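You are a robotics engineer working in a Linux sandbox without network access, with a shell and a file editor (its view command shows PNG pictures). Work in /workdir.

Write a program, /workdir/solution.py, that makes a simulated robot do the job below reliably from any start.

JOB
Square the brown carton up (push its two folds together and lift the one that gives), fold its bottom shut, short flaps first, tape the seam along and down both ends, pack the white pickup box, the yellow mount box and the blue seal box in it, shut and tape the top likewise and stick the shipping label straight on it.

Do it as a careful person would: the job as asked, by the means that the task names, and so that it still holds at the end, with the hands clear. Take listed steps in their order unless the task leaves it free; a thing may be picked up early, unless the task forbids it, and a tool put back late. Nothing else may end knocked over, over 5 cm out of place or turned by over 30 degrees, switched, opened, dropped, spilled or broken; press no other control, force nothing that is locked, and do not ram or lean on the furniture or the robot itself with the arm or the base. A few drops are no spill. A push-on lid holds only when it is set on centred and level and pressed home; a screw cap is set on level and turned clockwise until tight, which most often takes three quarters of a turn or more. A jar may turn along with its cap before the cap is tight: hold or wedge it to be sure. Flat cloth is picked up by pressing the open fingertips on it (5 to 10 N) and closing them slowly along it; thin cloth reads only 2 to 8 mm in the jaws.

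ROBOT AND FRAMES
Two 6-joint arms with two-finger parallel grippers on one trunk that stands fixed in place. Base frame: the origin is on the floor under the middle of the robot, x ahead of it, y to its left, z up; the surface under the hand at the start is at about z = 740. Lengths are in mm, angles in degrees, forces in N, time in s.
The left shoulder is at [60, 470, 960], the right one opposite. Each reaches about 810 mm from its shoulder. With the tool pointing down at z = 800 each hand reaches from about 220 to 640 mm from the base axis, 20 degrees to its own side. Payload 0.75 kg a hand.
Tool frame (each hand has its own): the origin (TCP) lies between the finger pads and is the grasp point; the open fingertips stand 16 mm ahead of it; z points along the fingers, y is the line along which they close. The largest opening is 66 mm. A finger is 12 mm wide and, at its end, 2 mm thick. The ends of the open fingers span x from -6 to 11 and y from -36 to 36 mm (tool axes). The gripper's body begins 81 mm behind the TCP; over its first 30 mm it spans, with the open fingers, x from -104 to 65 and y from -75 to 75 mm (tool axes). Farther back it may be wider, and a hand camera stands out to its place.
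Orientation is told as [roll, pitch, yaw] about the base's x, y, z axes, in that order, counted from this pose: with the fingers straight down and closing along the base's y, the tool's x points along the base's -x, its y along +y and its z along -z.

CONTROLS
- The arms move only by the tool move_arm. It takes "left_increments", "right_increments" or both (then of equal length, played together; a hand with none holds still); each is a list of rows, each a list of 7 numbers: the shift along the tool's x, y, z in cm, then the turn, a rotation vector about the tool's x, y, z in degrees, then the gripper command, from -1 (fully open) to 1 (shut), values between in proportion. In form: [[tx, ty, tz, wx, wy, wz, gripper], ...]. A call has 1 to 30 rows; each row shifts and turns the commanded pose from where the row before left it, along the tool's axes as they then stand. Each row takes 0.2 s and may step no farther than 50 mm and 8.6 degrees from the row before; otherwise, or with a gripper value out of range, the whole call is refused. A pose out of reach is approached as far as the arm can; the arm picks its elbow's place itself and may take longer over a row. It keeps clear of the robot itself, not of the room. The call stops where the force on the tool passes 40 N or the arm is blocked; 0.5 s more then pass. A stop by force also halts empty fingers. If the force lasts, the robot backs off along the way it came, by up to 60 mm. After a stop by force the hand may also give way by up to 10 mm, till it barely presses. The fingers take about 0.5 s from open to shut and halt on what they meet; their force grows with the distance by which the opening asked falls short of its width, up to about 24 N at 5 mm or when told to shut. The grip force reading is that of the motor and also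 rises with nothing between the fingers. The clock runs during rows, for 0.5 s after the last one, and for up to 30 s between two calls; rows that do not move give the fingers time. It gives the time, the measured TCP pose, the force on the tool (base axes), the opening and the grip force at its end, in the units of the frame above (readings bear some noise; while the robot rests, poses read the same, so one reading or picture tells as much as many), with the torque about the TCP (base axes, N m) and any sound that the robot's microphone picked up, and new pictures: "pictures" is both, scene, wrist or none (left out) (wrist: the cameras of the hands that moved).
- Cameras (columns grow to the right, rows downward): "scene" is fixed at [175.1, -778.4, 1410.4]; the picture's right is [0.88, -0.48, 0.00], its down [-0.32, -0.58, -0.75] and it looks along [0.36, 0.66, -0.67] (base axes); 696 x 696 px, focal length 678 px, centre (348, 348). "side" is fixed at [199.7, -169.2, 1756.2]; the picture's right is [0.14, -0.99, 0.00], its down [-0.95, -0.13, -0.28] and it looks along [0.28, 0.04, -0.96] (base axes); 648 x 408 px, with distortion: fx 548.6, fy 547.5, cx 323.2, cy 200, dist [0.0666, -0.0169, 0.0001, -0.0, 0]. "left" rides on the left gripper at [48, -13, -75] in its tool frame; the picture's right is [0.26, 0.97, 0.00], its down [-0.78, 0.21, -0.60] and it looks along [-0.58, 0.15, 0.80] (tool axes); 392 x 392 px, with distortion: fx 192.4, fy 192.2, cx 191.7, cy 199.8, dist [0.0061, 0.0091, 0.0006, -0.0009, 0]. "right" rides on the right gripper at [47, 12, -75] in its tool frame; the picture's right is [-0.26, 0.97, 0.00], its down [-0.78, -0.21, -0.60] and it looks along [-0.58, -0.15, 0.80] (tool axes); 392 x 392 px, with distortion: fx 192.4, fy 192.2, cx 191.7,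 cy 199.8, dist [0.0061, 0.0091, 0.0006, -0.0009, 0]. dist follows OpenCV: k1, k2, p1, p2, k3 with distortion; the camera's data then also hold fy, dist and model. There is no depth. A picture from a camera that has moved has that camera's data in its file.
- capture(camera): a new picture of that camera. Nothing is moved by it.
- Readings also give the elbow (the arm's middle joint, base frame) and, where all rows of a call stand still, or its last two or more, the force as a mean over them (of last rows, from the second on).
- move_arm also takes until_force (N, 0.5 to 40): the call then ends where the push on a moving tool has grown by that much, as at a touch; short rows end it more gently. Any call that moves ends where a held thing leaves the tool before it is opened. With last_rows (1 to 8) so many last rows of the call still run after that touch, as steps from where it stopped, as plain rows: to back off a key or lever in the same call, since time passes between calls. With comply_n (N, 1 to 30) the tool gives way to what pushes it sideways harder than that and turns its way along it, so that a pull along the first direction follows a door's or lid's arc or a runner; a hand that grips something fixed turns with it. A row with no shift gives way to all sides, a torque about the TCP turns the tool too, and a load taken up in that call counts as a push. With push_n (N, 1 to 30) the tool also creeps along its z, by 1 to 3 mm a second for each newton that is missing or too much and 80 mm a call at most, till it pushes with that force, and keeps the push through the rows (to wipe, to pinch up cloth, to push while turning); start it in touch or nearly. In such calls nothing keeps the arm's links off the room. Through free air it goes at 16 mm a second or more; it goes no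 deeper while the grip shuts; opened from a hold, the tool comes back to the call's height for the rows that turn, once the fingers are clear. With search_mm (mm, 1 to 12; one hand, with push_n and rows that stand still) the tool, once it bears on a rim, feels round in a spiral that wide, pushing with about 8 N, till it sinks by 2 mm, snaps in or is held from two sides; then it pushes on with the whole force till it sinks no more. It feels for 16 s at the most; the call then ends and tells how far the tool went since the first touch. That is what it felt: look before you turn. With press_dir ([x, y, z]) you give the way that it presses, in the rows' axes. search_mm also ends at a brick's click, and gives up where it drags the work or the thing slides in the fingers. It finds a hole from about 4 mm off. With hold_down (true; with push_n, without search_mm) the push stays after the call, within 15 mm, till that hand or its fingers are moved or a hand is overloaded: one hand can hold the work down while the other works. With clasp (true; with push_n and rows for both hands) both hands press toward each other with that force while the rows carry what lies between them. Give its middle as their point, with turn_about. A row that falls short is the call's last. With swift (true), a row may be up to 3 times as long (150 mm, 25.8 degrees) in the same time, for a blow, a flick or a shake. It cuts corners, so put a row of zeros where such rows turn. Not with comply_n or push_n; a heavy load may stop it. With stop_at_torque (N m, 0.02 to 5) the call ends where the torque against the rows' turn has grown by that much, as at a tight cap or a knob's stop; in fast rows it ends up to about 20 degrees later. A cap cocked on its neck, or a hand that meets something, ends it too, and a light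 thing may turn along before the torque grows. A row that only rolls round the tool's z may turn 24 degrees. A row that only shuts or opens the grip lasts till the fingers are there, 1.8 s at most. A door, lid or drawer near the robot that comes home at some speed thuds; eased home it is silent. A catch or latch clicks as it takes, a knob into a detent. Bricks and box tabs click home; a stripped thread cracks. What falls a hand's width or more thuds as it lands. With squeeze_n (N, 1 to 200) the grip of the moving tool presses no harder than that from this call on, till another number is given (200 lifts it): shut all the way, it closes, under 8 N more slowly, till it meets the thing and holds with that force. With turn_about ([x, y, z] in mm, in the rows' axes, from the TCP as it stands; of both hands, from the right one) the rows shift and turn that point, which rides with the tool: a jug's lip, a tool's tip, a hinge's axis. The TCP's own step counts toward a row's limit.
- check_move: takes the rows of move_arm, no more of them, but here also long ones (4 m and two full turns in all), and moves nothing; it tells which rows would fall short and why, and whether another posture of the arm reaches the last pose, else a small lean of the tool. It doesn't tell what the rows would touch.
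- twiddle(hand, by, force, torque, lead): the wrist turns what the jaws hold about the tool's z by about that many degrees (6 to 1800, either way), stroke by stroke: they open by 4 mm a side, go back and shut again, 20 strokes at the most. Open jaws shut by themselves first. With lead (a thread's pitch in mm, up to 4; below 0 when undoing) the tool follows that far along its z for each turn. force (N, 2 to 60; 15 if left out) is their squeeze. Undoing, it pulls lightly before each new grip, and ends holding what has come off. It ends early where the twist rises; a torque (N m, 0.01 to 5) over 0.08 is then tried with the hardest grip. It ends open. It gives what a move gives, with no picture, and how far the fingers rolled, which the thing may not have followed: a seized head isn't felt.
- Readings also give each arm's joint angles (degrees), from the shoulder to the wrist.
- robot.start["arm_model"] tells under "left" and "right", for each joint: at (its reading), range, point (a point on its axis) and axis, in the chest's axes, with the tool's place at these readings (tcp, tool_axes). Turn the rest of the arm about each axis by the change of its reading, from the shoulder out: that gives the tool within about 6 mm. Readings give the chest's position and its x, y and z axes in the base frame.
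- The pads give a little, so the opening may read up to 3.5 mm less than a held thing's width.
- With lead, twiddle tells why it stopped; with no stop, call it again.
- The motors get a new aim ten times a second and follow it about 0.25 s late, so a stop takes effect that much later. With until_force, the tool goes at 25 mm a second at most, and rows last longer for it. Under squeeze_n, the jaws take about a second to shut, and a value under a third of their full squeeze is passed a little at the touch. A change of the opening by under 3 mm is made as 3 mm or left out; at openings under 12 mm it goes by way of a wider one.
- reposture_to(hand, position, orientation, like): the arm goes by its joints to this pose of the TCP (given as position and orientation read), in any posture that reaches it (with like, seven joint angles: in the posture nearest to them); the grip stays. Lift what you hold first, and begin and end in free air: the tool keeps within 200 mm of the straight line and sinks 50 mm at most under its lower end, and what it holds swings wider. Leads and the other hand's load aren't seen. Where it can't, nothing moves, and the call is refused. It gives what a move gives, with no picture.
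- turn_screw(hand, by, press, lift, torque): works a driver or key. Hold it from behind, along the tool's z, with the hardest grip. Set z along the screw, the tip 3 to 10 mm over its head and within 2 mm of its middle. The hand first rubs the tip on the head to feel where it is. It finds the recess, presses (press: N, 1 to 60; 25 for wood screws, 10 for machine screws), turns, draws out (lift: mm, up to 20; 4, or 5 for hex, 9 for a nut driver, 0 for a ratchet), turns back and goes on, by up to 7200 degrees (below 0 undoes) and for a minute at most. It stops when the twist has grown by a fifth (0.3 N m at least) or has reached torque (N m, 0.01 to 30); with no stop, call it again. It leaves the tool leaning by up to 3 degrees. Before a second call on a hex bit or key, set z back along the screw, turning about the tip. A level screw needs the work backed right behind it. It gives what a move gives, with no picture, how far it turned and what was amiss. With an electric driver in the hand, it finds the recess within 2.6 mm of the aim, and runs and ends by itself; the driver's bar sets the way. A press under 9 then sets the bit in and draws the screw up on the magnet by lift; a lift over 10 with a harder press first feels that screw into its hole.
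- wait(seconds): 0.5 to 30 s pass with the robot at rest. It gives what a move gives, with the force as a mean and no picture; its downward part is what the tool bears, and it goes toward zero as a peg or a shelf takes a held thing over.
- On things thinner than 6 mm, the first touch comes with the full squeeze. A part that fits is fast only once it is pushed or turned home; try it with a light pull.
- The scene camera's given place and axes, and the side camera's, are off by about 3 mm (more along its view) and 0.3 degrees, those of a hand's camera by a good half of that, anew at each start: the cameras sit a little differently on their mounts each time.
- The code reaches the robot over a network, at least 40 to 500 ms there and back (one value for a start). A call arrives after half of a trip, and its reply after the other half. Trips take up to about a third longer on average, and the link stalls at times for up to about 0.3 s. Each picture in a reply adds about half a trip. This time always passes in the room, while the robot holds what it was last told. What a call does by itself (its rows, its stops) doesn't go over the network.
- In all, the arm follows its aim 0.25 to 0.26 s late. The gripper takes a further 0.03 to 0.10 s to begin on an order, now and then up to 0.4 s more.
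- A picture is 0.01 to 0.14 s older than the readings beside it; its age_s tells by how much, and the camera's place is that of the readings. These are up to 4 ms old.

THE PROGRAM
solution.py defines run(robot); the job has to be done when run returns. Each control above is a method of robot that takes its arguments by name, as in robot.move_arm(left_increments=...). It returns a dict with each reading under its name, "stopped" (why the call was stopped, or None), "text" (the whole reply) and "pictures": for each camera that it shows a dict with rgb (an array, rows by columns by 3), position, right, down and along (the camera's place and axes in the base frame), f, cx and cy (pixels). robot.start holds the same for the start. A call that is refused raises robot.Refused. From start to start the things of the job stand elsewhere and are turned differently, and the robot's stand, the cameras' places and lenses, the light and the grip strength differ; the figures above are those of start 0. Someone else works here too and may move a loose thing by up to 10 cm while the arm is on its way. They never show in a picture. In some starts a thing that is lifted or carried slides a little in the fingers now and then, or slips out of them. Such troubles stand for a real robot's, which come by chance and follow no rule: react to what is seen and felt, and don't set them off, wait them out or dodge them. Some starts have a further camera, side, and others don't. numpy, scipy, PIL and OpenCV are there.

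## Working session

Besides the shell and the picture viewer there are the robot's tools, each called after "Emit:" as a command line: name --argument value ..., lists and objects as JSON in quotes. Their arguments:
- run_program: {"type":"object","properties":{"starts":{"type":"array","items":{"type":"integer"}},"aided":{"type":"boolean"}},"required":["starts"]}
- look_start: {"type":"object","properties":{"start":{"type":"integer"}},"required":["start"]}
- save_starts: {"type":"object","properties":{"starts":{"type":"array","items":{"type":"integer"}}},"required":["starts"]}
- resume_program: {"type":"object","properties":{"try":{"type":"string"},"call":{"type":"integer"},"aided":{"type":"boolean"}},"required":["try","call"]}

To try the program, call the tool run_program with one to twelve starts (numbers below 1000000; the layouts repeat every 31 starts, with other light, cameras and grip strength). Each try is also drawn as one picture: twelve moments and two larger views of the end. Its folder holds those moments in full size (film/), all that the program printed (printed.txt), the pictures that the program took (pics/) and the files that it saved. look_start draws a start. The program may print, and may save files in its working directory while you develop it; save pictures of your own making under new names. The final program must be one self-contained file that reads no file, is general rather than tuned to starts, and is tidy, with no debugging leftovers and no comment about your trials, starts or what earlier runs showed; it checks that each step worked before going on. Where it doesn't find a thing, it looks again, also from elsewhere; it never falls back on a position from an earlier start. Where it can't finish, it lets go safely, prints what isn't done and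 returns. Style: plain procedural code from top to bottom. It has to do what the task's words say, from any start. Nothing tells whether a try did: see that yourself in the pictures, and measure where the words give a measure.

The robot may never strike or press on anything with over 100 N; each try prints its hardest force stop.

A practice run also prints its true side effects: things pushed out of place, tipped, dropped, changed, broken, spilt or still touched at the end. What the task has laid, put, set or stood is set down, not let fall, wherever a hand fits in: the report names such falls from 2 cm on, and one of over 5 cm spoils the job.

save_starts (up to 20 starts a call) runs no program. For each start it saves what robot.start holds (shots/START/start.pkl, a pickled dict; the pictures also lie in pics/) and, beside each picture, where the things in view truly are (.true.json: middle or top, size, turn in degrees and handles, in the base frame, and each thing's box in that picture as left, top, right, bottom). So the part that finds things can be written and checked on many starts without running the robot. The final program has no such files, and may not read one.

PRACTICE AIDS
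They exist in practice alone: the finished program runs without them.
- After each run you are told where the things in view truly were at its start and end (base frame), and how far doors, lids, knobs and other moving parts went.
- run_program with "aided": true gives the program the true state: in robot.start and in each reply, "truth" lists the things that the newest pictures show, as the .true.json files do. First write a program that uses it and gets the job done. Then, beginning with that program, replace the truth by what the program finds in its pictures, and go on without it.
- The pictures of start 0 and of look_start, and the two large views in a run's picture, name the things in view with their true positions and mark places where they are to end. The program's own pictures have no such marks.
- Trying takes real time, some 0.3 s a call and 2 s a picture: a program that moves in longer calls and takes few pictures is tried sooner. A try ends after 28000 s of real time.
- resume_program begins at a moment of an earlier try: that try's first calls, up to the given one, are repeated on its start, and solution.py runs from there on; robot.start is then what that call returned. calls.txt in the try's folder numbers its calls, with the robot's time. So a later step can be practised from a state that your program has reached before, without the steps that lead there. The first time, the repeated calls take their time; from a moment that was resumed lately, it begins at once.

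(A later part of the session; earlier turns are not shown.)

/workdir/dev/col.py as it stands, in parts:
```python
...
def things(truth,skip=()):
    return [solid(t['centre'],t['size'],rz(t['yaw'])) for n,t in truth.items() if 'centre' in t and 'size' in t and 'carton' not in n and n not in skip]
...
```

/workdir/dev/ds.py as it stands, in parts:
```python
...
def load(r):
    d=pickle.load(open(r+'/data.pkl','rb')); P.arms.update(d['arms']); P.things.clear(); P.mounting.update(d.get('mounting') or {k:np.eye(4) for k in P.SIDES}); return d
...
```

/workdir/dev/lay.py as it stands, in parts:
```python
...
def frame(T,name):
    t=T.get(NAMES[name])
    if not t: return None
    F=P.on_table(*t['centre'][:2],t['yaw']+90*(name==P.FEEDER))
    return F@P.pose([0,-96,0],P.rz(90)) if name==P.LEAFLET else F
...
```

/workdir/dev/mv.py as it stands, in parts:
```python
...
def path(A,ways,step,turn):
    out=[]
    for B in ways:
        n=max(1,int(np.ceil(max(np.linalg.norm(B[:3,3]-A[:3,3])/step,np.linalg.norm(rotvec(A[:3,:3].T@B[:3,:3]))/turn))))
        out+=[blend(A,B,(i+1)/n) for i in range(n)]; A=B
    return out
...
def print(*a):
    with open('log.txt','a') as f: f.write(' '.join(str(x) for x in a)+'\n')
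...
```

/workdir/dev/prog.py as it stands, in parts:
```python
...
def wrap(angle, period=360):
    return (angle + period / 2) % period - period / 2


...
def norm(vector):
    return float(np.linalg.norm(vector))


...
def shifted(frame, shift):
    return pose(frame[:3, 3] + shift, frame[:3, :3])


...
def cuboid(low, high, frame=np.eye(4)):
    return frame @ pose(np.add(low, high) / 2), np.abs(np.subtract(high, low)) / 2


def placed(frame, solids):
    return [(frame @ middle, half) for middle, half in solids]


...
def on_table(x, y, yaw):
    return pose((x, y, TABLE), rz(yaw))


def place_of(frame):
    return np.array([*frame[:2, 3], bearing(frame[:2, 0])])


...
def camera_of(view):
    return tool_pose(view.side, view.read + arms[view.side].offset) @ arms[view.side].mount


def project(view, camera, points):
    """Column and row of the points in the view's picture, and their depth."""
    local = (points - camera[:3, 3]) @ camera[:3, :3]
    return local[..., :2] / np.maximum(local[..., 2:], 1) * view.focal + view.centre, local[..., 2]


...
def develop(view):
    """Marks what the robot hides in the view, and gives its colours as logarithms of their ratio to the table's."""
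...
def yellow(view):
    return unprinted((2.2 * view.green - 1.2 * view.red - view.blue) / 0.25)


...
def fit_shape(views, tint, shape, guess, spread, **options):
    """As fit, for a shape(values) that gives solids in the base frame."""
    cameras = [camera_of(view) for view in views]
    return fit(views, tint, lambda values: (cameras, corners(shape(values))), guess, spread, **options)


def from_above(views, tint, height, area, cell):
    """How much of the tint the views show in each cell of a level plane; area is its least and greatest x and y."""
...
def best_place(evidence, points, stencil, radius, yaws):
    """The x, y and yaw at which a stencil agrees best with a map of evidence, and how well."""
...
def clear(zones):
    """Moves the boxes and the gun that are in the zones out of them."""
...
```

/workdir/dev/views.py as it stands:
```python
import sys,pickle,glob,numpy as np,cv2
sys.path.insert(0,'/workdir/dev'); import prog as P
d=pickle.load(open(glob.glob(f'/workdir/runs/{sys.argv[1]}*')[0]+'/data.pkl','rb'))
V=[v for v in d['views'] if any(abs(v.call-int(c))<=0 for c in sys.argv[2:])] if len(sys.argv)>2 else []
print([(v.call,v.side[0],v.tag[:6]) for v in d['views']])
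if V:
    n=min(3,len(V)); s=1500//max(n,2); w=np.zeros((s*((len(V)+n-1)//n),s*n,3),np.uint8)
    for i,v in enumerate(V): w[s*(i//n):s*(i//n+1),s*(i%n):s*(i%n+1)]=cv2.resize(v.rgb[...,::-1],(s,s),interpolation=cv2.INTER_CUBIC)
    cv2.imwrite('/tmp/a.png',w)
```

```bash
cd /workdir; cat dev/p/2_vision.py; python3 dev/views.py 088_start30 641 647 656 >/dev/null
```

```text
# ---------------------------------------------------------------- seeing

FINGER_SHADE = np.array([(x, y, z) for z, xs, thickness in ((17, (-7, 11), 4), (-20, (-21, 20), 20), (-50, (-34, 31), 28),
                                                            (-62, (-30, 30), 28)) for x in xs for y in (-1, thickness)], float)


def camera_in(picture):
    return pose(picture["position"], np.column_stack([picture[axis] for axis in ("right", "down", "along")]))


def camera_of(view):
    return tool_pose(view.side, view.read + arms[view.side].offset) @ arms[view.side].mount


def project(view, camera, points):
    """Column and row of the points in the view's picture, and their depth."""
    local = (points - camera[:3, 3]) @ camera[:3, :3]
    return local[..., :2] / np.maximum(local[..., 2:], 1) * view.focal + view.centre, local[..., 2]


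def paint(view, camera, bodies, scale=1):
    """Where the view shows the convex bodies, each given by its corners."""
    image = np.zeros(np.multiply(view.rgb.shape[:2], scale), np.uint8)
    for body in bodies:
        pixels, depth = project(view, camera, body)
        if (depth > 6).sum() > 2:
            pixels = np.clip((pixels[depth > 6] + 0.5) * scale - 0.5, -3000, 3000)
            cv2.fillConvexPoly(image, cv2.convexHull(np.round(pixels * 8).astype(np.int32)), 1, shift=3)
    return image


def sample(image, pixels, order=1, outside=0):
    return map_coordinates(image, np.moveaxis(pixels, -1, 0)[::-1], order=order, cval=outside)


def snapshot(side):
    picture = ask("capture", camera=side)["pictures"][side]
    arm, other = arms[side], OTHER[side]
    read = joints_for(side, mounting[side] @ camera_in(picture) @ inverse(arm.lens), arm.read)
    view = SimpleNamespace(side=side, read=arm.read.copy() if read is None else read,
                           focal=np.array([picture["f"], picture.get("fy", picture["f"])]),
                           centre=np.array([picture["cx"], picture["cy"]]) - 0.5)
    matrix = np.vstack([np.column_stack([np.diag(view.focal), view.centre]), Z])
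    view.rgb = cv2.undistort(np.ascontiguousarray(picture["rgb"]), matrix, np.asarray(picture.get("dist", np.zeros(5)), float))
    view.opening, view.other = arm.opening, (arms[other].read.copy(), arms[other].opening)
    return develop(view)


def develop(view):
    """Marks what the robot hides in the view, and gives its colours as logarithms of their ratio to the table's."""
    other = OTHER[view.side]
    tool, points, _ = chain(other, view.other[0] + arms[other].offset)
    limbs = [point + 28 * CORNERS for link in (1, 2) for point in np.linspace(points[link], points[link + 1], 8)]
    stand = corners([cuboid((60, y, 790), (170, y + 100, 825)) for y in range(-600, 600, 100)])
    hidden = paint(view, camera_of(view), [apply(tool, hand_points(view.other[1])), *limbs, *stand])
    finger = FINGER_SHADE + Y * view.opening / 2
    hidden |= paint(view, arms[view.side].lens, [finger, finger * (1, -1, 1)])
    view.hidden = cv2.dilate(hidden | (view.rgb.max(2) == 0).astype(np.uint8), np.ones((9, 9), np.uint8))
    view.hidden[:3] = view.hidden[-3:] = view.hidden[:, :3] = view.hidden[:, -3:] = 1
    view.colour = gaussian_filter(view.rgb.astype(np.float32), (0.6, 0.6, 0))
    bluish = (brown(view) < -0.6) & (view.hidden == 0)
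    table = np.median(view.colour[bluish], axis=0) if bluish.sum() > 1500 else np.array([105, 135, 175])
    view.red, view.green, view.blue = np.moveaxis(np.log((view.colour + 20) / (table + 20)).astype(np.float32), 2, 0)
    return view


def brown(view):
    red, green, blue = np.moveaxis(view.colour, 2, 0)
    return (red - blue) / (red + green + blue + 150) / 0.12


def unprinted(score):
    return cv2.morphologyEx(score, cv2.MORPH_CLOSE, cv2.getStructuringElement(cv2.MORPH_ELLIPSE, (5, 5)))


def white(view):
    return unprinted(np.minimum(view.red / 0.55, (view.blue + 0.15) / 0.3))


def yellow(view):
    return unprinted((2.2 * view.green - 1.2 * view.red - view.blue) / 0.25)


def blue(view):
    return unprinted((1.7 * view.blue - 0.7 * view.red) / 0.25)


def red(view):
    return (view.red + view.blue - 2 * view.green - 0.15) / 0.4


def tabletop(view):
    return np.minimum((0.22 - np.abs(view.red - view.blue)) / 0.08, (view.green + 0.6) / 0.1)


def gaze(target, tilt, towards, roll, distance, high=15):
    """The tool pose that has the target this high over the fingers, in the part of the picture that they leave free."""
    return leaning(target, tilt, towards, roll, at=np.array([high, 0, distance]))


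def view_from(side, goal):
    travel(side, goal)
    return snapshot(side)


def outline(view, camera, boxes, spacing=5):
    """Points on the outline that the boxes have in the view, as weights on their corners, and the outward normals."""
    first, second = ((np.arange(len(boxes))[:, None] * 8 + end).ravel() for end in EDGES.T)
    ends = boxes.reshape(-1, 3)
    counts = (np.linalg.norm(ends[first] - ends[second], axis=1) / spacing).astype(int)
    share = np.concatenate([(np.arange(count) + 0.5) / max(count, 1) for count in counts])[:, None]
    first, second = np.repeat(first, counts), np.repeat(second, counts)
    points = ends[first] * (1 - share) + ends[second] * share
    pixels, depth = project(view, camera, points)
    along = project(view, camera, points + (ends[second] - ends[first]) * 0.01)[0] - pixels
    normals = along[:, ::-1] * (1, -1) / (np.linalg.norm(along, axis=1, keepdims=True) + 1e-9)
    filled = paint(view, camera, boxes, 2)
    ahead, behind = (sum(sample(filled, (pixels + way * step * normals) * 2 + 0.5, 0, 1) for step in (0.9, 4)) > 0 for way in (1, -1))
    keep = (ahead != behind) & (depth > 20) & (sample(view.hidden, pixels, 0, 1) == 0)
    return (first[keep], second[keep], share[keep]), (normals * np.where(ahead, -1, 1)[:, None])[keep]


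def spots_on(boxes, weights):
    first, second, share = weights
    ends = boxes.reshape(-1, 3)
    return ends[first] * (1 - share) + ends[second] * share


def edges_near(view, score, pixels, normals, reach):
    """The place along each normal where the score falls most steeply, and whether there is such an edge."""
    steps = np.arange(-reach - 1.5, reach + 1.51, 0.5)
    lines = pixels[:, None] + steps[:, None] * normals[:, None]
    fall = gaussian_filter(-2 * np.gradient(sample(score, lines), axis=1), (0, 1)) * (sample(view.hidden, lines, 0, 1) == 0)
    peak = np.zeros(fall.shape, bool)
    peak[:, 2:-2] = (fall[:, 2:-2] >= fall[:, 1:-3]) & (fall[:, 2:-2] > fall[:, 3:-1]) & (fall[:, 3:-1] != 0) & (fall[:, 1:-3] != 0)
    best = np.clip((fall * peak * (1 - 0.3 * np.abs(steps) / reach)).argmax(1), 1, len(steps) - 2)
    before, at, after = (fall[np.arange(len(best)), best + k] for k in (-1, 0, 1))
    offset = steps[best] + 0.25 * (before - after) / np.minimum(before - 2 * at + after, -1e-6)
    return pixels + offset[:, None] * normals, peak[np.arange(len(best)), best] & (at > 0.15)


def fit(views, tint, scene, guess, spread, reaches=(14, 8, 4, 2.5)):
    """Fits the outline of a model to the edges of a tint in the views.

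    scene(values) gives the cameras and the corners of the model's solids. The result is the fitted values,
    the share of the outline that lies on an edge, and the number of outline points that were in sight.
    """
    scores = [tint(view) for view in views]
    values = guess = np.array(guess, float)

    def misses(trial):
        cameras, boxes = scene(trial)
        return np.concatenate([((project(view, camera, spots_on(boxes, weights))[0] - edge) * normals).sum(1)[found]
                               for view, camera, (weights, normals, edge, found) in zip(views, cameras, matches)])

    for reach in reaches:
        cameras, boxes = scene(values)
        matches = []
        for view, camera, score in zip(views, cameras, scores):
            weights, normals = outline(view, camera, boxes)
            pixels = project(view, camera, spots_on(boxes, weights))[0]
            matches.append((weights, normals, *edges_near(view, score, pixels, normals, reach)))
        miss = misses(values)
        # The last unknown is the width by which blur and dark cut edges make every outline look smaller.
        slopes = np.column_stack([(misses(values + nudge) - miss) * 1000 for nudge in np.diag(spread) / 1000]
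                                 + [np.full(len(miss), 0.3)])
        prior, step = np.append((values - guess) / spread, 0), np.zeros(len(values) + 1)
        for width in np.geomspace(reach, max(0.7, reach / 6), 6):
            weighted = slopes.T / (1 + ((miss + slopes @ step) / width) ** 2) / (1 + width ** 2)
            step = -np.linalg.solve(weighted @ slopes + np.eye(len(step)), weighted @ miss + prior)
        values = values + step[:-1] * spread
    in_sight = sum(len(normals) for _, normals, _, _ in matches)
    return values, (np.abs(miss + slopes @ step) < 1.3).sum() / max(in_sight, 1), in_sight


def fit_shape(views, tint, shape, guess, spread, **options):
    """As fit, for a shape(values) that gives solids in the base frame."""
    cameras = [camera_of(view) for view in views]
    return fit(views, tint, lambda values: (cameras, corners(shape(values))), guess, spread, **options)


def from_above(views, tint, height, area, cell):
    """How much of the tint the views show in each cell of a level plane; area is its least and greatest x and y."""
    xs, ys = (np.arange(low, high, cell) for low, high in np.transpose(area))
    points = np.dstack([*np.meshgrid(xs, ys, indexing="ij"), np.full((len(xs), len(ys)), height)])
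    total, weight = np.zeros((2, len(xs), len(ys)))
    for view in views:
        camera = camera_of(view)
        pixels, depth = project(view, camera, points)
        steep = ((camera[2, 3] - height) / np.linalg.norm(points - camera[:3, 3], axis=2)) ** 3
        seen = steep * (depth > 20) * (sample(view.hidden, pixels, 0, 1) == 0)
        total += seen * sample(np.clip(tint(view), 0, 1), pixels)
        weight += seen
    return total / (weight + 0.05), points


def best_place(evidence, points, stencil, radius, yaws):
    """The x, y and yaw at which a stencil agrees best with a map of evidence, and how well."""
    cell = points[1, 0, 0] - points[0, 0, 0]
    ticks = np.arange(-int(radius / cell), int(radius / cell) + 1) * cell
    grid = np.dstack(np.meshgrid(ticks, ticks, indexing="ij"))
    found = []
    for yaw in yaws:
        inside, around = stencil(*np.moveaxis(grid @ rz(yaw)[:2, :2], 2, 0))
        kernel = inside / inside.sum() - around / around.sum()
        agreement = cv2.filter2D(evidence.astype(np.float32), -1, kernel.astype(np.float32), borderType=cv2.BORDER_CONSTANT)
        cell_of_best = np.unravel_index(agreement.argmax(), agreement.shape)
        found.append((agreement[cell_of_best], (*points[cell_of_best][:2], yaw)))
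    merit, place = max(found)
    return np.array(place), merit


def oblong(length, width, rim):
    def stencil(x, y):
        out = np.maximum(np.abs(x) - length / 2, np.abs(y) - width / 2)
        return out < 0, (out >= 0) & (out < rim)
    return stencil
```

View /tmp/a.png

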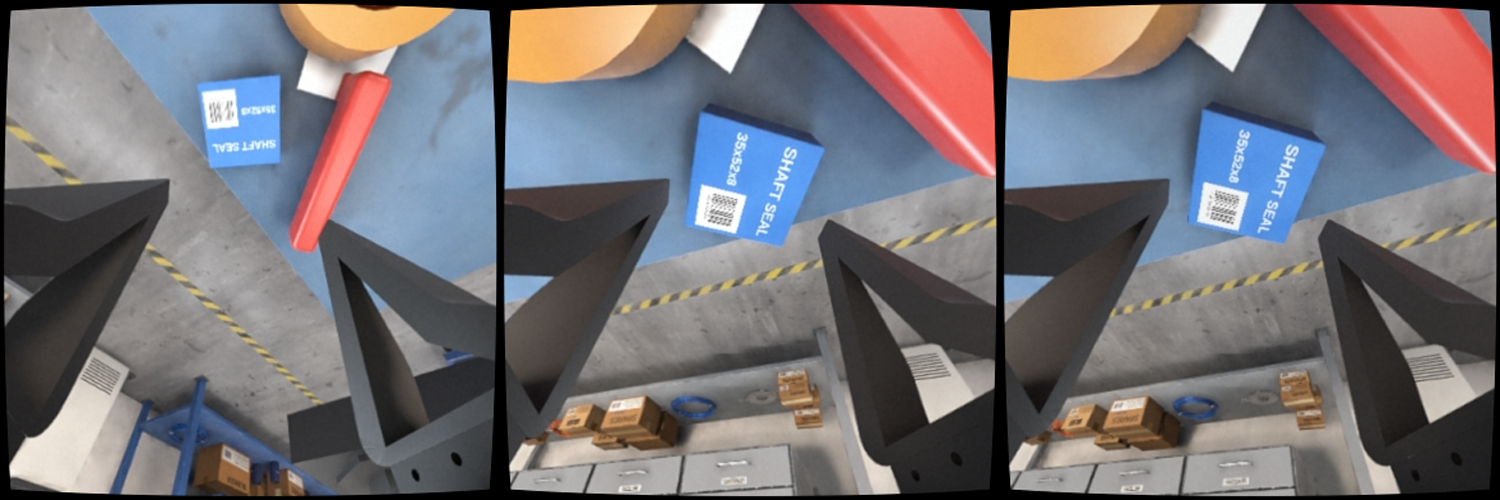

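```bash
cd /workdir; ls -la runs/08*/data.pkl | awk '{print $5,$9}' | tr '\n' ' '; cat dev/lay.py | head -40; cat dev/ed.py; cat dev/build.sh dev/dall; cat dev/mock.py dev/dryrun.py
```

```text
1018406 runs/080_start10/data.pkl 16468359 runs/081_start10/data.pkl 38791310 runs/082_start0/data.pkl 40644450 runs/082_start10/data.pkl 12184471 runs/082_start12/data.pkl 38075612 runs/082_start21/data.pkl 38778917 runs/082_start24/data.pkl 21898456 runs/082_start3/data.pkl 32456087 runs/082_start7/data.pkl 9637061 runs/083_start10/data.pkl 3868484 runs/084_start7/data.pkl 49860 runs/085_start7/data.pkl 4837324 runs/087_start5/data.pkl 45839189 runs/088_start15/data.pkl 38964657 runs/088_start18/data.pkl 45890343 runs/088_start2/data.pkl 43017773 runs/088_start20/data.pkl 40869399 runs/088_start22/data.pkl 29512662 runs/088_start23/data.pkl 47317975 runs/088_start25/data.pkl 45958342 runs/088_start26/data.pkl 49229945 runs/088_start28/data.pkl 50328937 runs/088_start30/data.pkl 64268087 runs/088_start5/data.pkl 63898631 runs/088_start7/data.pkl import sys,glob,json,pickle,os,numpy as np
sys.path.insert(0,'/workdir/dev')
import prog as P
NAMES={P.FEEDER:'shipping label',P.GUN:'red tape gun','white box':'white pickup box','yellow box':'yellow mount box','blue box':'blue seal box',P.LEAFLET:'leaflet'}
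def truth(n):
    T={}
    for f in sorted(glob.glob(f'/workdir/shots/{n}/pics/*.true.json')):
        for t in json.load(open(f))['things']: T[t['name']]=t
    if os.path.exists('/workdir/dev/layouts.pkl'): T.update(pickle.load(open('/workdir/dev/layouts.pkl','rb')).get(n,{}))
    return T
def flat_truth(T):
    t=T['brown carton inside']; y=t['yaw']; return np.r_[np.array(t['top'][:2])+(P.rz(y)@[75,44.5,0])[:2],y]
def frame(T,name):
    t=T.get(NAMES[name])
    if not t: return None
    F=P.on_table(*t['centre'][:2],t['yaw']+90*(name==P.FEEDER))
    return F@P.pose([0,-96,0],P.rz(90)) if name==P.LEAFLET else F
if __name__=='__main__':
    L=pickle.load(open('layouts.pkl','rb')) if os.path.exists('layouts.pkl') else {}
    for r in sorted(glob.glob('/workdir/runs/*/data.pkl')):
        n=int(r.split('start')[1].split('/')[0].split('_')[0])%31
        if n in L and 'edge' in L[n]: continue
        d=pickle.load(open(r,'rb')); T=d.get('first') or (d['truth'] if '/06' in r else None)
        if T: L[n]=dict(T)
        if T and 'world' in d and 'table' in d['world']: L[n]['edge']=d['world']['table']
    pickle.dump(L,open('layouts.pkl','wb')); print(sorted(L),[n for n in range(31) if 'red tape gun' not in truth(n) or 'brown carton inside' not in truth(n)])
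import re,glob
def sub(f,a,b):
    f=glob.glob('/workdir/dev/p/'+f+'*')[0]; s=open(f).read(); assert s.count(a)==1,(f,s.count(a),a[:80]); open(f,'w').write(s.replace(a,b))
def put(code):
    """replace top-level functions by name wherever they are"""
    for part in re.split(r'\n\n\n(?=def )',code.strip('\n')):
        name=re.match(r'def (\w+)',part).group(1); hit=0
        for f in sorted(glob.glob('/workdir/dev/p/*.py')):
            s=open(f).read(); m=re.search(r'^def %s\(.*?\n(?=\n*(?:[^\s)]|\Z))'%name,s,re.S|re.M)
            if m: open(f,'w').write(s[:m.start()]+part.rstrip('\n')+'\n'+s[m.end():]); hit+=1; last=f; prev=name
        if not hit:
            s=open(last).read(); m=re.search(r'^def %s\(.*?\n(?=\n*(?:[^\s)]|\Z))'%prev,s,re.S|re.M); open(last,'w').write(s[:m.end()]+'\n\n'+part.rstrip('\n')+'\n'+s[m.end():]); prev=name
def drop(name):
    for f in sorted(glob.glob('/workdir/dev/p/*.py')):
        s=open(f).read(); m=re.search(r'^def %s\(.*?\n(?=[^\s)]|\Z)'%name,s,re.S|re.M)
        if m: open(f,'w').write(s[:m.start()]+s[m.end():])
#!/bin/bash
cd /workdir/dev; cat p/*.py > prog.py; python3 undef.py $1
#!/bin/bash
cd /workdir/dev; (python3 dryrun.py 0 1 4 5 7 8 9 10 11 12 15 > /tmp/a.txt & python3 dryrun.py 16 20 21 22 23 24 25 26 28 30 > /tmp/b.txt; wait; cat /tmp/a.txt /tmp/b.txt) > /tmp/c.txt; echo ok: $(grep " ok " /tmp/c.txt | cut -d' ' -f1); grep FAIL /tmp/c.txt | cut -c1-200 | head -6
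import sys,os,glob,json,importlib.util,pickle,numpy as np
sys.path.insert(0,'/workdir/dev')
from scipy.spatial.transform import Rotation as Rot
import prog as P, lay
class Mock:
    class Refused(Exception): pass
    def __init__(s,n):
        s.start=pickle.load(open(f'/workdir/shots/{n}/start.pkl','rb')); s.start['truth']=list(lay.truth(n).values()); s.t=0
        s.q={k:np.delete(s.start[k+'_joint angles'],2) for k in P.SIDES}; s.o={k:66. for k in P.SIDES}
        s.T={k:P.pose(s.start[k+'_position'],Rot.from_euler('xyz',s.start[k+'_orientation'],degrees=True).as_matrix()@P.DOWN) for k in P.SIDES}
        s.lens={k:P.inverse(s.T[k])@P.camera_in(s.start['pictures'][k]) for k in P.SIDES}; s.watch=None
    def rep(s):
        r={'stopped':None,'clock':s.t}
        for k in P.SIDES:
            q=s.q[k]; r.update({k+'_position':list(s.T[k][:3,3]),k+'_orientation':list(Rot.from_matrix(s.T[k][:3,:3]@P.DOWN).as_euler('xyz',degrees=True)),k+'_joint angles':[q[0],q[1],0,*q[2:]],k+'_force':[0,0,0],k+'_opening':s.o[k]})
        return r
    def move_arm(s,**kw):
        n=max(len(kw.get(k+'_increments') or []) for k in P.SIDES)
        for i in range(n):
            for k in P.SIDES:
                for row in (kw.get(k+'_increments') or [])[i:i+1]:
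                    assert np.linalg.norm(row[:3])<=5.001 and np.linalg.norm(row[3:6])<=8.6 and abs(row[6])<=1,row
                    s.T[k]=s.T[k]@P.pose(np.array(row[:3])*10,P.rotation(row[3:6])); s.q[k]=P.joints_for(k,s.T[k],s.q[k]); s.o[k]=33*(1-row[6])
            if s.watch: s.watch(s)
        s.t+=0.8+0.2*n; return s.rep()
    def capture(s,camera):
        p=dict(s.start['pictures'][camera]); C=s.T[camera]@s.lens[camera]; p.update(position=C[:3,3],right=C[:3,0],down=C[:3,1],along=C[:3,2]); return {'pictures':{camera:p}}
    def wait(s,seconds): s.t+=seconds; return s.rep()
    def reposture_to(s,**k): s.t+=0.8; return s.rep()
if __name__=='__main__':
    os.makedirs('/tmp/dry',exist_ok=True); os.chdir('/tmp/dry'); open('log.txt','w')
    sp=importlib.util.spec_from_file_location('sol','/workdir/solution.py'); m=importlib.util.module_from_spec(sp); sp.loader.exec_module(m)
    for n in sys.argv[1:]: m.run(Mock(int(n)))
    print(open('log.txt').read()[-1500:])
# whole job on the kinematic mock with perfect perception
import os; os.environ['OMP_NUM_THREADS']=os.environ['OPENBLAS_NUM_THREADS']='1'
import sys,traceback,time,numpy as np,cv2,pickle
from mock import *
np.set_printoptions(suppress=True,precision=0,linewidth=200)
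EDGE={0:328,8:328,30:285}
def fake(n):
    T=lay.truth(n)
    def find():
        P.things[P.CARTON]=P.SimpleNamespace(upright=False,skew=P.FLAT,flaps={},others=[]); f=lay.flat_truth(T); P.set_carton(f)
        for k in lay.NAMES:
            F=lay.frame(T,k)
            if F is None and k==P.GUN: F=P.on_table(600,280,-85)
            if F is not None: P.things[k]=P.SimpleNamespace(frame=F,solids=P.SHAPES[k])
        e=EDGE.get(n,min(f[0]-165,250)); P.world.table=T.get('edge',np.array([[e,-650],[880,-650],[880,500],[e,500]],np.float32))
    P.STEPS[0]=('find',find)
P.snapshot=lambda s:None
P.locate=lambda name,*a,**k:None if name==P.FEEDER and P.arms['right'].jaws==0 else P.things[name].frame
P.fit_carton=lambda views,state:(2,state)
def grip(sides,w,sq=200): P.jaws(sides,0,sq); return True
P.grip=grip
def whole():
    P.turn_to(P.ACROSS); seam=P.seam_frame()
    for side in P.SIDES:
        end=-P.SIGN[side]
        for x,tilt in ((P.END,50),(P.END/2,10)): P.look_at(side,P.apply(seam,end*x*P.X),tilt,P.bearing(-end*seam[:3,0]),170,0)
        P.rest(side)
    return True
P.tape_is_whole=whole
def lab():
    top=P.carton_top(); P.look_at('left',top[:3,3],5,P.bearing(top[:3,3]-P.SHOULDER['left']),150); return (0,0,0)
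P.label_on_top=lab
_j=P.jaws
def jaws(sides,o,sq=200):
    _j(sides,o,sq)
    if o==0 and sq<200:
        for s in sides: P.arms[s].opening=3
P.jaws=jaws
_m=P.move
P.move=lambda *a,**k:_m(*a,**k)+'rip'
P.pushing=lambda side,tool,force,at=None:tool
import warnings; warnings.simplefilter('ignore')
_r=P.orders_for
LOW={}; NEAR={}
def rows_for(side,poses):
    q=P.arms[side].sent; fn=next(f.name for f in traceback.extract_stack()[::-1] if f.name not in('rows_for','move','go','<lambda>','<dictcomp>','settle','jaws','withdraw'))
    for T in poses:
        q=P.joints_for(side,T,q)
        if q is None: break
        m=min(P.margin(q),abs(q[4])+3)
        g=P.gap(P.arm_points(side,q)[0],[P.FIXTURES['stand']])
        if g<NEAR.get((fn,side),14): NEAR[fn,side]=g
        if m<LOW.get((fn,side),(99,))[0]: LOW[fn,side]=(m,q)
        if m<0: print('   joints',side,q); break
    return _r(side,poses)
P.orders_for=rows_for; P.HAND_WEIGHT=P.HAND_WEIGHT*0; P.FRICTION=P.FRICTION*0; P.GUN_WEIGHT=0
_t=P.travel
def travel(side,goal,*a,**k):
    try: return _t(side,goal,*a,**k)
    except P.Trouble as e:
        if 'no room' in str(e) or 'no free way' in str(e):
            end=goal if goal.ndim==1 else P.joints_for(side,goal); al=list(P.FIXTURES)+list(P.things)
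            raise P.Trouble(str(e)[:22]+str({n[:6]:round(c) for n in al+['other'] for c in [P.clearance(side,[end],P.obstacles([m for m in al if m!=n]))] if c<15}))
        raise
P.travel=travel
def dry(n,watch=None,verbose=False):
    fake(n); r=Mock(n); r.watch=watch; P.wake(r); t=time.time(); out=[]
    P.note=lambda *a:out.append(a) if a[0] in('plan','label way') else None
    try:
        for what,step in P.STEPS: r.what=what; step()
        print(n,'ok sim %.0f cpu %.0f'%(r.t,time.time()-t),*out[0][1:],*out[-1][1:])
    except P.Trouble as e:
        tb=traceback.extract_tb(sys.exc_info()[2]); print(n,'FAIL',what,[(x.name,x.lineno) for x in tb[1:] if 'prog' in x.filename][-4:],e,*(out[0][1:] if out else ()))
    if verbose:
        for k,(m,q) in LOW.items():
            if m<10: print('   ',*k,'%.0f'%m,q)
    if NEAR: print(n,'STAND',*['%s/%s %.0f'%(k[0],k[1][0],v) for k,v in NEAR.items()])
    LOW.clear(); NEAR.clear()
    return r
if __name__=='__main__':
    for n in sys.argv[1:]: dry(int(n),verbose=len(sys.argv)<3)
```

```bash
mkdir -p /workdir/data; cd /workdir/dev; cat > mkds.py <<'E'
# mkds.py RUN : small per-start files with the survey and pick views
import sys,glob,pickle,re
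sys.path.insert(0,'/workdir/dev'); import prog as P
for dd in sorted(glob.glob(f'/workdir/runs/{sys.argv[1]}*')):
    try: d=pickle.load(open(dd+'/data.pkl','rb'))
    except Exception: continue
    names={}
    for l in open(dd+'/log.txt'):
        m=re.match(r'(\d+) \d+ (white box|yellow box|blue box|tape gun|label feeder) \[',l)
        if m: names.setdefault(int(m[1]),m[2])
    V=[v for v in d['views'] if v.tag in('find_things',) or v.tag=='pick']
    for v in V: v.name=names.get(v.call)
    pickle.dump(dict(views=V[:70],arms=d['arms'],mounting=d['mounting'],first=d['first'],world=d['world']),open('/workdir/data/'+dd.split('/')[-1]+'.pkl','wb'))
E
python3 mkds.py 088; python3 mkds.py 082; ls -la ../data | awk '{print $5,$9}' | tr '\n' ' '
cat > t_box.py <<'E'
import os; os.environ['OMP_NUM_THREADS']=os.environ['OPENBLAS_NUM_THREADS']='1'
import sys,glob,pickle,numpy as np
sys.path.insert(0,'/workdir/dev'); import prog as P, lay
np.set_printoptions(suppress=True,precision=0,linewidth=200)
rows=[]
for f in sorted(glob.glob('/workdir/data/*.pkl')):
    d=pickle.load(open(f,'rb')); P.arms.update(d['arms']); P.mounting.update(d['mounting']); P.things.clear(); last=None
    for v in d['views']:
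        if v.tag!='pick' or v.name not in P.BOXES: continue
        F=lay.frame(v.truth,v.name)
        if F is None: continue
        v=P.develop(v); tint,height,stencil,solids,yaws=P.LOOKS[v.name]; T=P.place_of(F)
        ev,pts=P.from_above([v],tint,P.TABLE+height,(T[:2]-150,T[:2]+150),3); place,merit=P.best_place(ev,pts,stencil,80,yaws)
        L,W,H=P.BOXES[v.name]; out=[]
        for sol in (solids,[P.cuboid((-L/2,-W/2,H-0.5),(L/2,W/2,H))]):
            p,s,n=P.fit_shape([v],tint,lambda x:P.placed(P.on_table(*x),sol),place,np.array([5,5,5]),reaches=(5,3,2.5))
            e=p-T; e[2]=P.wrap(e[2],90 if L==W else 180); out+=[e,s,n]
        e0=place-T; e0[2]=P.wrap(e0[2],90 if L==W else 180)
        h=P.camera_of(v)[2,3]-740-H
        rows.append((f[-12:-4],v.call,v.name[:1],h,merit,e0,*out))
        if min(out[1],out[4])<0.62 and (out[1]<0.62): print(f.split('/')[-1][:-4],v.call,v.name[:1],'h%.0f m%.2f'%(h,merit),e0,'sil',out[0],'%.2f'%out[1],out[2],'top',out[3],'%.2f'%out[4],out[5])
print(len(rows)); A=np.array([(r[7],r[10],np.linalg.norm(r[6][:2]-r[9][:2])) for r in rows]); print(np.percentile(A,[5,25,50,75,95],axis=0)*100)
E
python3 t_box.py
```

```text
  4096 . 4096 .. 19549594 082_start0.pkl 21415416 082_start10.pkl 12085510 082_start12.pkl 16751146 082_start21.pkl 19553159 082_start24.pkl 14893155 082_start3.pkl 17216891 082_start7.pkl 21426168 088_start15.pkl 17682060 088_start18.pkl 19554830 088_start2.pkl 17681828 088_start20.pkl 18606117 088_start22.pkl 13010886 088_start23.pkl 20954357 088_start25.pkl 20492152 088_start26.pkl 21892161 088_start28.pkl 31681707 088_start30.pkl 24235350 088_start5.pkl 20970167 088_start7.pkl 082_start10 617 b h111 m0.17 [ 39.  36. -16.] sil [ 39.  35. -18.] 0.11 35 top [ 39.  36. -19.] 0.11 57
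082_start10 621 b h192 m0.55 [-15.   9. -10.] sil [-15.   9.  -0.] 0.42 38 top [-13.  10.  -1.] 0.70 56
082_start21 112 y h105 m0.41 [ 12.   9. -81.] sil [ 12.   9. -81.] 0.00 32 top [ 12.   9. -81.] 0.00 36
082_start21 116 y h186 m0.65 [ 3. 12. 21.] sil [ 6. 12. 22.] 0.15 54 top [ 4. 13. 21.] 0.16 86
082_start21 119 y h255 m0.64 [ 6. 12. 15.] sil [ 7.  9. 16.] 0.18 68 top [ 6. 12. 16.] 0.21 102
088_start18 109 y h198 m0.37 [3. 0. 0.] sil [ 3.  1. -0.] 0.47 64 top [ 3.  1. -0.] 0.52 100
088_start18 112 y h268 m0.33 [3. 0. 0.] sil [3. 1. 0.] 0.34 61 top [3. 1. 0.] 0.38 100
088_start18 151 y h198 m0.38 [3. 0. 0.] sil [ 3.  1. -0.] 0.59 61 top [ 3.  1. -0.] 0.74 100
088_start2 109 y h195 m0.46 [ 0.  0. -1.] sil [ 2.  2. -0.] 0.59 70 top [1. 0. 0.] 0.58 100
088_start2 647 b h109 m0.64 [0. 0. 0.] sil [1. 1. 0.] 0.46 57 top [1. 1. 0.] 1.00 88
088_start22 592 w h107 m0.18 [ 51. -12.  43.] sil [ 51. -13.  44.] 0.06 31 top [ 51. -12.  43.] 0.00 62
088_start22 596 w h186 m0.25 [12. -6.  1.] sil [13. -4. -0.] 0.48 33 top [12. -5.  0.] 0.59 58
088_start22 599 w h256 m0.58 [78. 96. 79.] sil [79. 97. 81.] 0.07 56 top [76. 91. 80.] 0.06 106
088_start25 591 w h188 m0.82 [-9.  0.  0.] sil [-8.  0. -0.] 0.59 73 top [-8.  0. -1.] 1.00 118
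088_start25 624 y h111 m0.56 [-12.  -9.  14.] sil [-10.  -3.  16.] 0.20 61 top [-11.  -9.  18.] 0.12 81
088_start26 620 b h110 m0.73 [-3. -3.  0.] sil [-2. -2.  0.] 0.52 56 top [-4. -3.  1.] 1.00 88
088_start28 693 b h109 m0.57 [ 9.  0. -4.] sil [ 7.  0. -6.] 0.32 38 top [ 8.  2. -1.] 0.86 44
088_start30 647 b h109 m0.73 [ 6. -3. -3.] sil [ 6. -3. -7.] 0.23 57 top [ 4. -1. -0.] 0.53 87
088_start30 656 b h111 m0.74 [ 6. -3. -3.] sil [ 6. -3. -7.] 0.25 57 top [ 4. -2. -0.] 0.51 87
088_start30 666 b h111 m0.70 [ 6. -3. -3.] sil [ 6. -3. -7.] 0.25 57 top [ 4. -2. -0.] 0.50 88
088_start30 675 b h110 m0.74 [ 6. -3. -3.] sil [ 6. -3. -7.] 0.23 57 top [ 4. -2. -0.] 0.51 88
088_start30 702 b h109 m0.71 [ 6. -3. -3.] sil [ 5. -3. -7.] 0.26 54 top [ 4. -2. -1.] 0.48 88
088_start30 711 b h110 m0.74 [ 6. -3. -3.] sil [ 6. -3. -7.] 0.25 57 top [ 4. -2. -0.] 0.50 88
088_start30 720 b h109 m0.72 [ 6. -3. -3.] sil [ 5. -3. -7.] 0.23 57 top [ 4. -2. -0.] 0.52 87
088_start30 728 b h111 m0.70 [ 6. -3. -3.] sil [ 5. -3. -7.] 0.26 57 top [ 4. -2. -0.] 0.50 88
088_start30 754 b h110 m0.72 [ 6. -3. -3.] sil [ 5. -3. -7.] 0.25 57 top [ 4. -2. -0.] 0.50 88
088_start30 764 b h109 m0.73 [ 6. -3. -3.] sil [ 5. -3. -7.] 0.25 57 top [ 4. -2. -0.] 0.51 87
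088_start30 773 b h111 m0.73 [ 6. -3. -3.] sil [ 5. -3. -7.] 0.25 57 top [ 4. -1. -0.] 0.50 88
088_start30 781 b h110 m0.73 [ 6. -3. -3.] sil [ 6. -3. -7.] 0.25 57 top [ 4. -2. -0.] 0.50 88
088_start30 807 b h111 m0.70 [ 6. -3. -3.] sil [ 5. -3. -7.] 0.25 57 top [ 4. -2. -0.] 0.50 88
088_start30 816 b h110 m0.71 [ 6. -3. -3.] sil [ 6. -3. -7.] 0.21 57 top [ 4. -1. -0.] 0.52 87
088_start30 825 b h110 m0.73 [ 6. -3. -3.] sil [ 6. -3. -7.] 0.26 57 top [ 4. -2. -0.] 0.50 88
088_start30 834 b h110 m0.69 [ 6. -3. -3.] sil [ 6. -3. -7.] 0.23 56 top [ 4. -2. -0.] 0.50 88
088_start7 708 b h111 m0.71 [-3.  0.  1.] sil [-2.  0.  0.] 0.56 57 top [-3.  0.  1.] 1.00 88
206
[[ 23.  50.   3.]
 [ 77.  86.  11.]
 [ 86.  99.  60.]
 [ 97. 100. 166.]
 [100. 100. 273.]]
```

```bash
cd /workdir/dev; python3 - <<'E'
import re
s=open('t_box.py').read()
s=s.replace("for sol in (solids,[P.cuboid((-L/2,-W/2,H-0.5),(L/2,W/2,H))]):","top=[P.cuboid((-L/2,-W/2,H-0.5),(L/2,W/2,H))]\n        for zs in (0.01,3):")
s=s.replace("P.placed(P.on_table(*x),sol),place,np.array([5,5,5]),reaches=(5,3,2.5))","P.placed(P.shifted(P.on_table(*x[:3]),x[3]*P.Z),top),[*place,0],np.array([5,5,5,zs]),reaches=(8,5,3,2.5))")
s=s.replace("e=p-T;","e=p-[*T,0];").replace("if min(out[1],out[4])<0.62 and (out[1]<0.62)","if min(out[1],out[4])<0.7")
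s=s.replace("np.linalg.norm(r[6][:2]-r[9][:2]))","np.linalg.norm(r[6][:2]-r[9][:2]),r[9][3],np.linalg.norm(r[6][:2]),np.linalg.norm(r[9][:2]))")
open('t_box2.py','w').write(s)
E
python3 t_box2.py | awk '!/start30/ || c++<3'
cat > /tmp/t.py <<'E'
import sys,glob,pickle,numpy as np,cv2
sys.path.insert(0,'/workdir/dev'); import prog as P, lay
d=pickle.load(open('/workdir/data/088_start23.pkl','rb')); P.arms.update(d['arms']); P.mounting.update(d['mounting'])
V=[P.develop(v) for v in d['views'] if v.tag=='find_things']; print(len(V),{k:np.round(P.place_of(lay.frame(d['first'],k))) for k in lay.NAMES if lay.frame(d['first'],k) is not None})
ims=[]
for t,h in ((P.white,34),(P.yellow,40)):
    ev,pts=P.from_above(V,t,740+h,P.WORKSPACE,3); ims.append(ev[::-1,::-1])
rgb=np.dstack([P.from_above(V,lambda v:v.colour[...,k]/255,774,P.WORKSPACE,3)[0][::-1,::-1] for k in (2,1,0)])
im=np.vstack([rgb]+[np.dstack([i]*3) for i in ims]); cv2.imwrite('/tmp/a.png',cv2.resize((im*255).astype(np.uint8),None,fx=1.6,fy=1.6))
E
python3 /tmp/t.py
```

```text
082_start0 628 b h112 m0.72 [ 0.  3. -2.] sil [ 2.  2. -1. -0.] 0.66 88 top [ 2.  2. -1. -1.] 0.72 86
082_start10 617 b h111 m0.17 [ 39.  36. -16.] sil [ 39.  36. -19.  -0.] 0.13 55 top [ 39.  36. -19.   0.] 0.16 56
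082_start10 621 b h192 m0.55 [-15.   9. -10.] sil [-13.  10.  -1.   0.] 0.68 56 top [-14.  12.   0.   5.] 0.89 54
082_start21 112 y h105 m0.41 [ 12.   9. -81.] sil [ 12.   9. -81.   0.] 0.00 36 top [ 12.   9. -81.   0.] 0.00 36
082_start21 116 y h186 m0.65 [ 3. 12. 21.] sil [ 5. 13. 23.  0.] 0.17 90 top [ 4. 15. 21.  3.] 0.22 88
082_start21 119 y h255 m0.64 [ 6. 12. 15.] sil [8. 9. 0. 0.] 0.57 102 top [ 8. 10.  0.  1.] 0.56 104
082_start24 561 y h191 m0.68 [-3. -3.  1.] sil [-4. -2. -1.  0.] 0.66 104 top [-4. -2. -1.  1.] 0.67 102
082_start7 114 b h112 m0.68 [0. 3. 2.] sil [ 0.  4.  0. -0.] 0.66 88 top [ 0.  4.  1. -1.] 0.70 88
082_start7 591 b h110 m0.69 [ 0.  3. -2.] sil [ 2.  4. -0.  0.] 0.60 88 top [ 2.  4.  0. -2.] 0.67 88
088_start15 112 b h108 m0.62 [-3.  3. -1.] sil [-4.  5. -0. -0.] 0.64 88 top [-4.  5.  0. -2.] 0.64 88
088_start15 633 b h109 m0.66 [-6.  6. -1.] sil [-5.  5. -1.  0.] 0.52 88 top [-6.  5. -0. -3.] 0.66 88
088_start18 109 y h198 m0.37 [3. 0. 0.] sil [ 3.  1. -0.  0.] 0.58 104 top [ 3.  1. -0.  0.] 0.56 100
088_start18 112 y h268 m0.33 [3. 0. 0.] sil [3. 1. 0. 0.] 0.37 104 top [3. 1. 0. 1.] 0.37 104
088_start18 151 y h198 m0.38 [3. 0. 0.] sil [ 3.  1. -0. -0.] 0.74 100 top [ 3.  1. -0. -1.] 0.68 104
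088_start18 178 b h113 m0.69 [ 3.  3. -4.] sil [ 1.  4. -1. -0.] 0.66 88 top [ 2.  4. -0. -1.] 0.66 88
088_start2 109 y h195 m0.46 [ 0.  0. -1.] sil [ 1.  0.  0. -0.] 0.58 100 top [ 1.  0.  0. -0.] 0.56 104
088_start22 592 w h107 m0.18 [ 51. -12.  43.] sil [ 51. -13.  40.  -0.] 0.07 54 top [ 51. -13.  40.  -1.] 0.07 55
088_start22 596 w h186 m0.25 [12. -6.  1.] sil [12. -5.  0.  0.] 0.59 54 top [12. -6. -0.  2.] 0.57 56
088_start22 599 w h256 m0.58 [78. 96. 79.] sil [77. 93. 80. -0.] 0.06 102 top [76. 94. 81.  0.] 0.06 98
088_start25 620 y h192 m0.68 [-3.  0.  1.] sil [-4.  0. -1. -0.] 0.56 104 top [-4.  0. -2. -0.] 0.53 104
088_start25 624 y h111 m0.56 [-12.  -9.  14.] sil [-12.  -9.  20.  -0.] 0.15 85 top [-12.  -9.  20.  -1.] 0.14 85
088_start28 158 b h108 m0.77 [6. 0. 1.] sil [ 7. -0. -1. -0.] 0.64 88 top [ 7. -0. -1. -1.] 0.64 88
088_start30 647 b h109 m0.73 [ 6. -3. -3.] sil [ 4. -1. -0. -0.] 0.52 88 top [ 5. -1. -0. -6.] 1.00 88
088_start30 656 b h111 m0.74 [ 6. -3. -3.] sil [ 4. -2. -0. -0.] 0.50 88 top [ 5. -1. -0. -6.] 1.00 88
088_start30 666 b h111 m0.70 [ 6. -3. -3.] sil [ 4. -2. -0. -0.] 0.50 88 top [ 5. -1. -0. -6.] 1.00 88
206
[[  50.   56.    2. -571.   82.   90.]
 [  86.   99.   14. -282.  292.  280.]
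 [ 100.  100.   30. -153.  445.  445.]
 [ 100.  100.   50.  -38.  546.  559.]
 [ 100.  100.  112.  192. 1001.  966.]]
24 {'label feeder': array([ 605., -334.,  -21.]), 'tape gun': array([514., 346., -99.]), 'white box': array([ 386., -423.,  -34.]), 'yellow box': array([351., 438., 174.]), 'blue box': array([ 350.,  303., -168.])}
```

View /tmp/a.png

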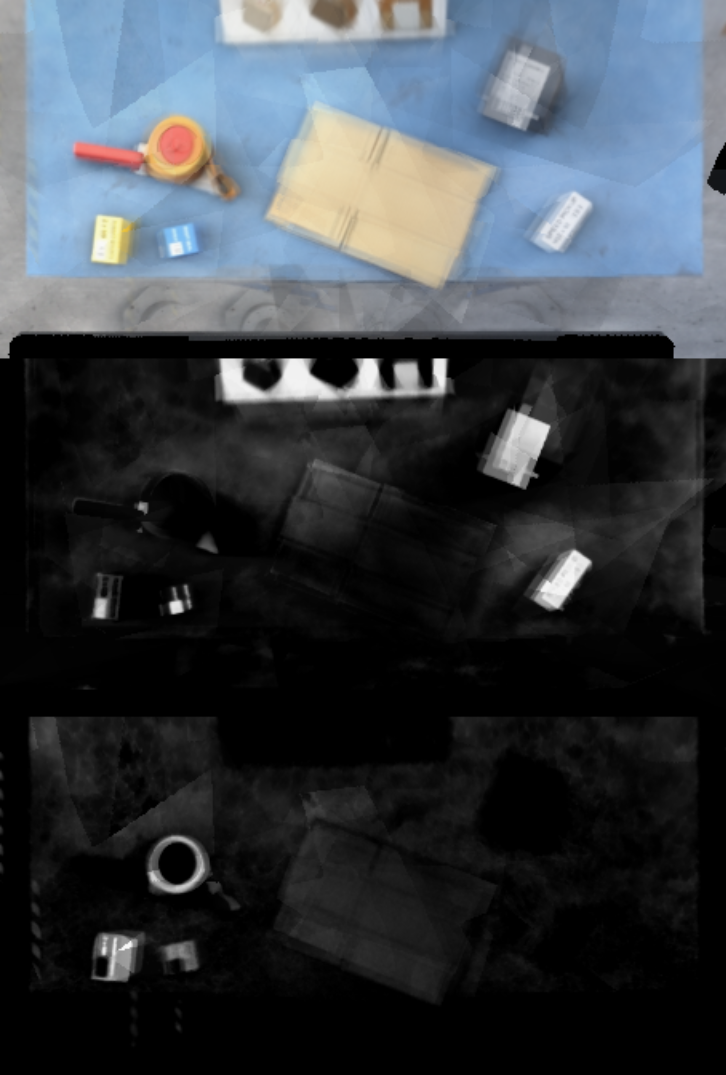

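```bash
cd /workdir/dev; W=100 ./l 088 ' leaflet' 1 | tr '\n' ' '; cat > /tmp/t.py <<'E'
import sys,glob,pickle,numpy as np,cv2
sys.path.insert(0,'/workdir/dev'); import prog as P, lay
ims=[]
for f,c in (('088_start25',624),('082_start21',116),('088_start18',112),('088_start2',109)):
    d=pickle.load(open(f'/workdir/data/{f}.pkl','rb')); P.arms.update(d['arms']); P.mounting.update(d['mounting'])
    v=P.develop(next(v for v in d['views'] if v.call==c)); F=lay.frame(v.truth,'yellow box'); px=P.project(v,P.camera_of(v),F[:3,3]+30*P.Z)[0].astype(int)
    cr=lambda a:cv2.resize(cv2.getRectSubPix(a.astype(np.float32),(150,150),(float(px[0]),float(px[1]))),(330,330))
    ims.append(np.vstack([cr(v.rgb[...,::-1]),np.dstack([cr(np.clip(P.yellow(v),0,1)*255*(1-v.hidden*.7))]*3)]))
cv2.imwrite('/tmp/a.png',np.hstack(ims).astype(np.uint8))
E
python3 /tmp/t.py
```

```text
== 088_start15 83 167 leaflet [550 -60 2] 0.89 err [-0 2 0] == 088_start18 82 154 leaflet [605 -135 4] 0.89 err [-0 0 -1] == 088_start2 82 134 leaflet [610 -225 -18] 0.67 err [-1 12 -2] == 088_start20 84 188 leaflet [625 -5 -14] 0.91 err [3 1 -1] == 088_start22 84 168 leaflet [670 -35 -8] 0.90 err [3 1 0] == 088_start23 83 177 leaflet [760 10 2] 0.87 == 088_start25 84 142 leaflet [680 -170 -10] 0.87 err [-4 -3 -1] == 088_start26 83 144 leaflet [735 -50 0] 0.86 == 088_start28 82 156 leaflet [665 -170 12] 0.88 err [5 -1 -1] == 088_start30 84 155 leaflet [740 -205 0] 0.87 == 088_start5 83 151 leaflet [740 -145 0] 0.88 == 088_start7 84 158 leaflet [745 5 0] 0.88 
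```

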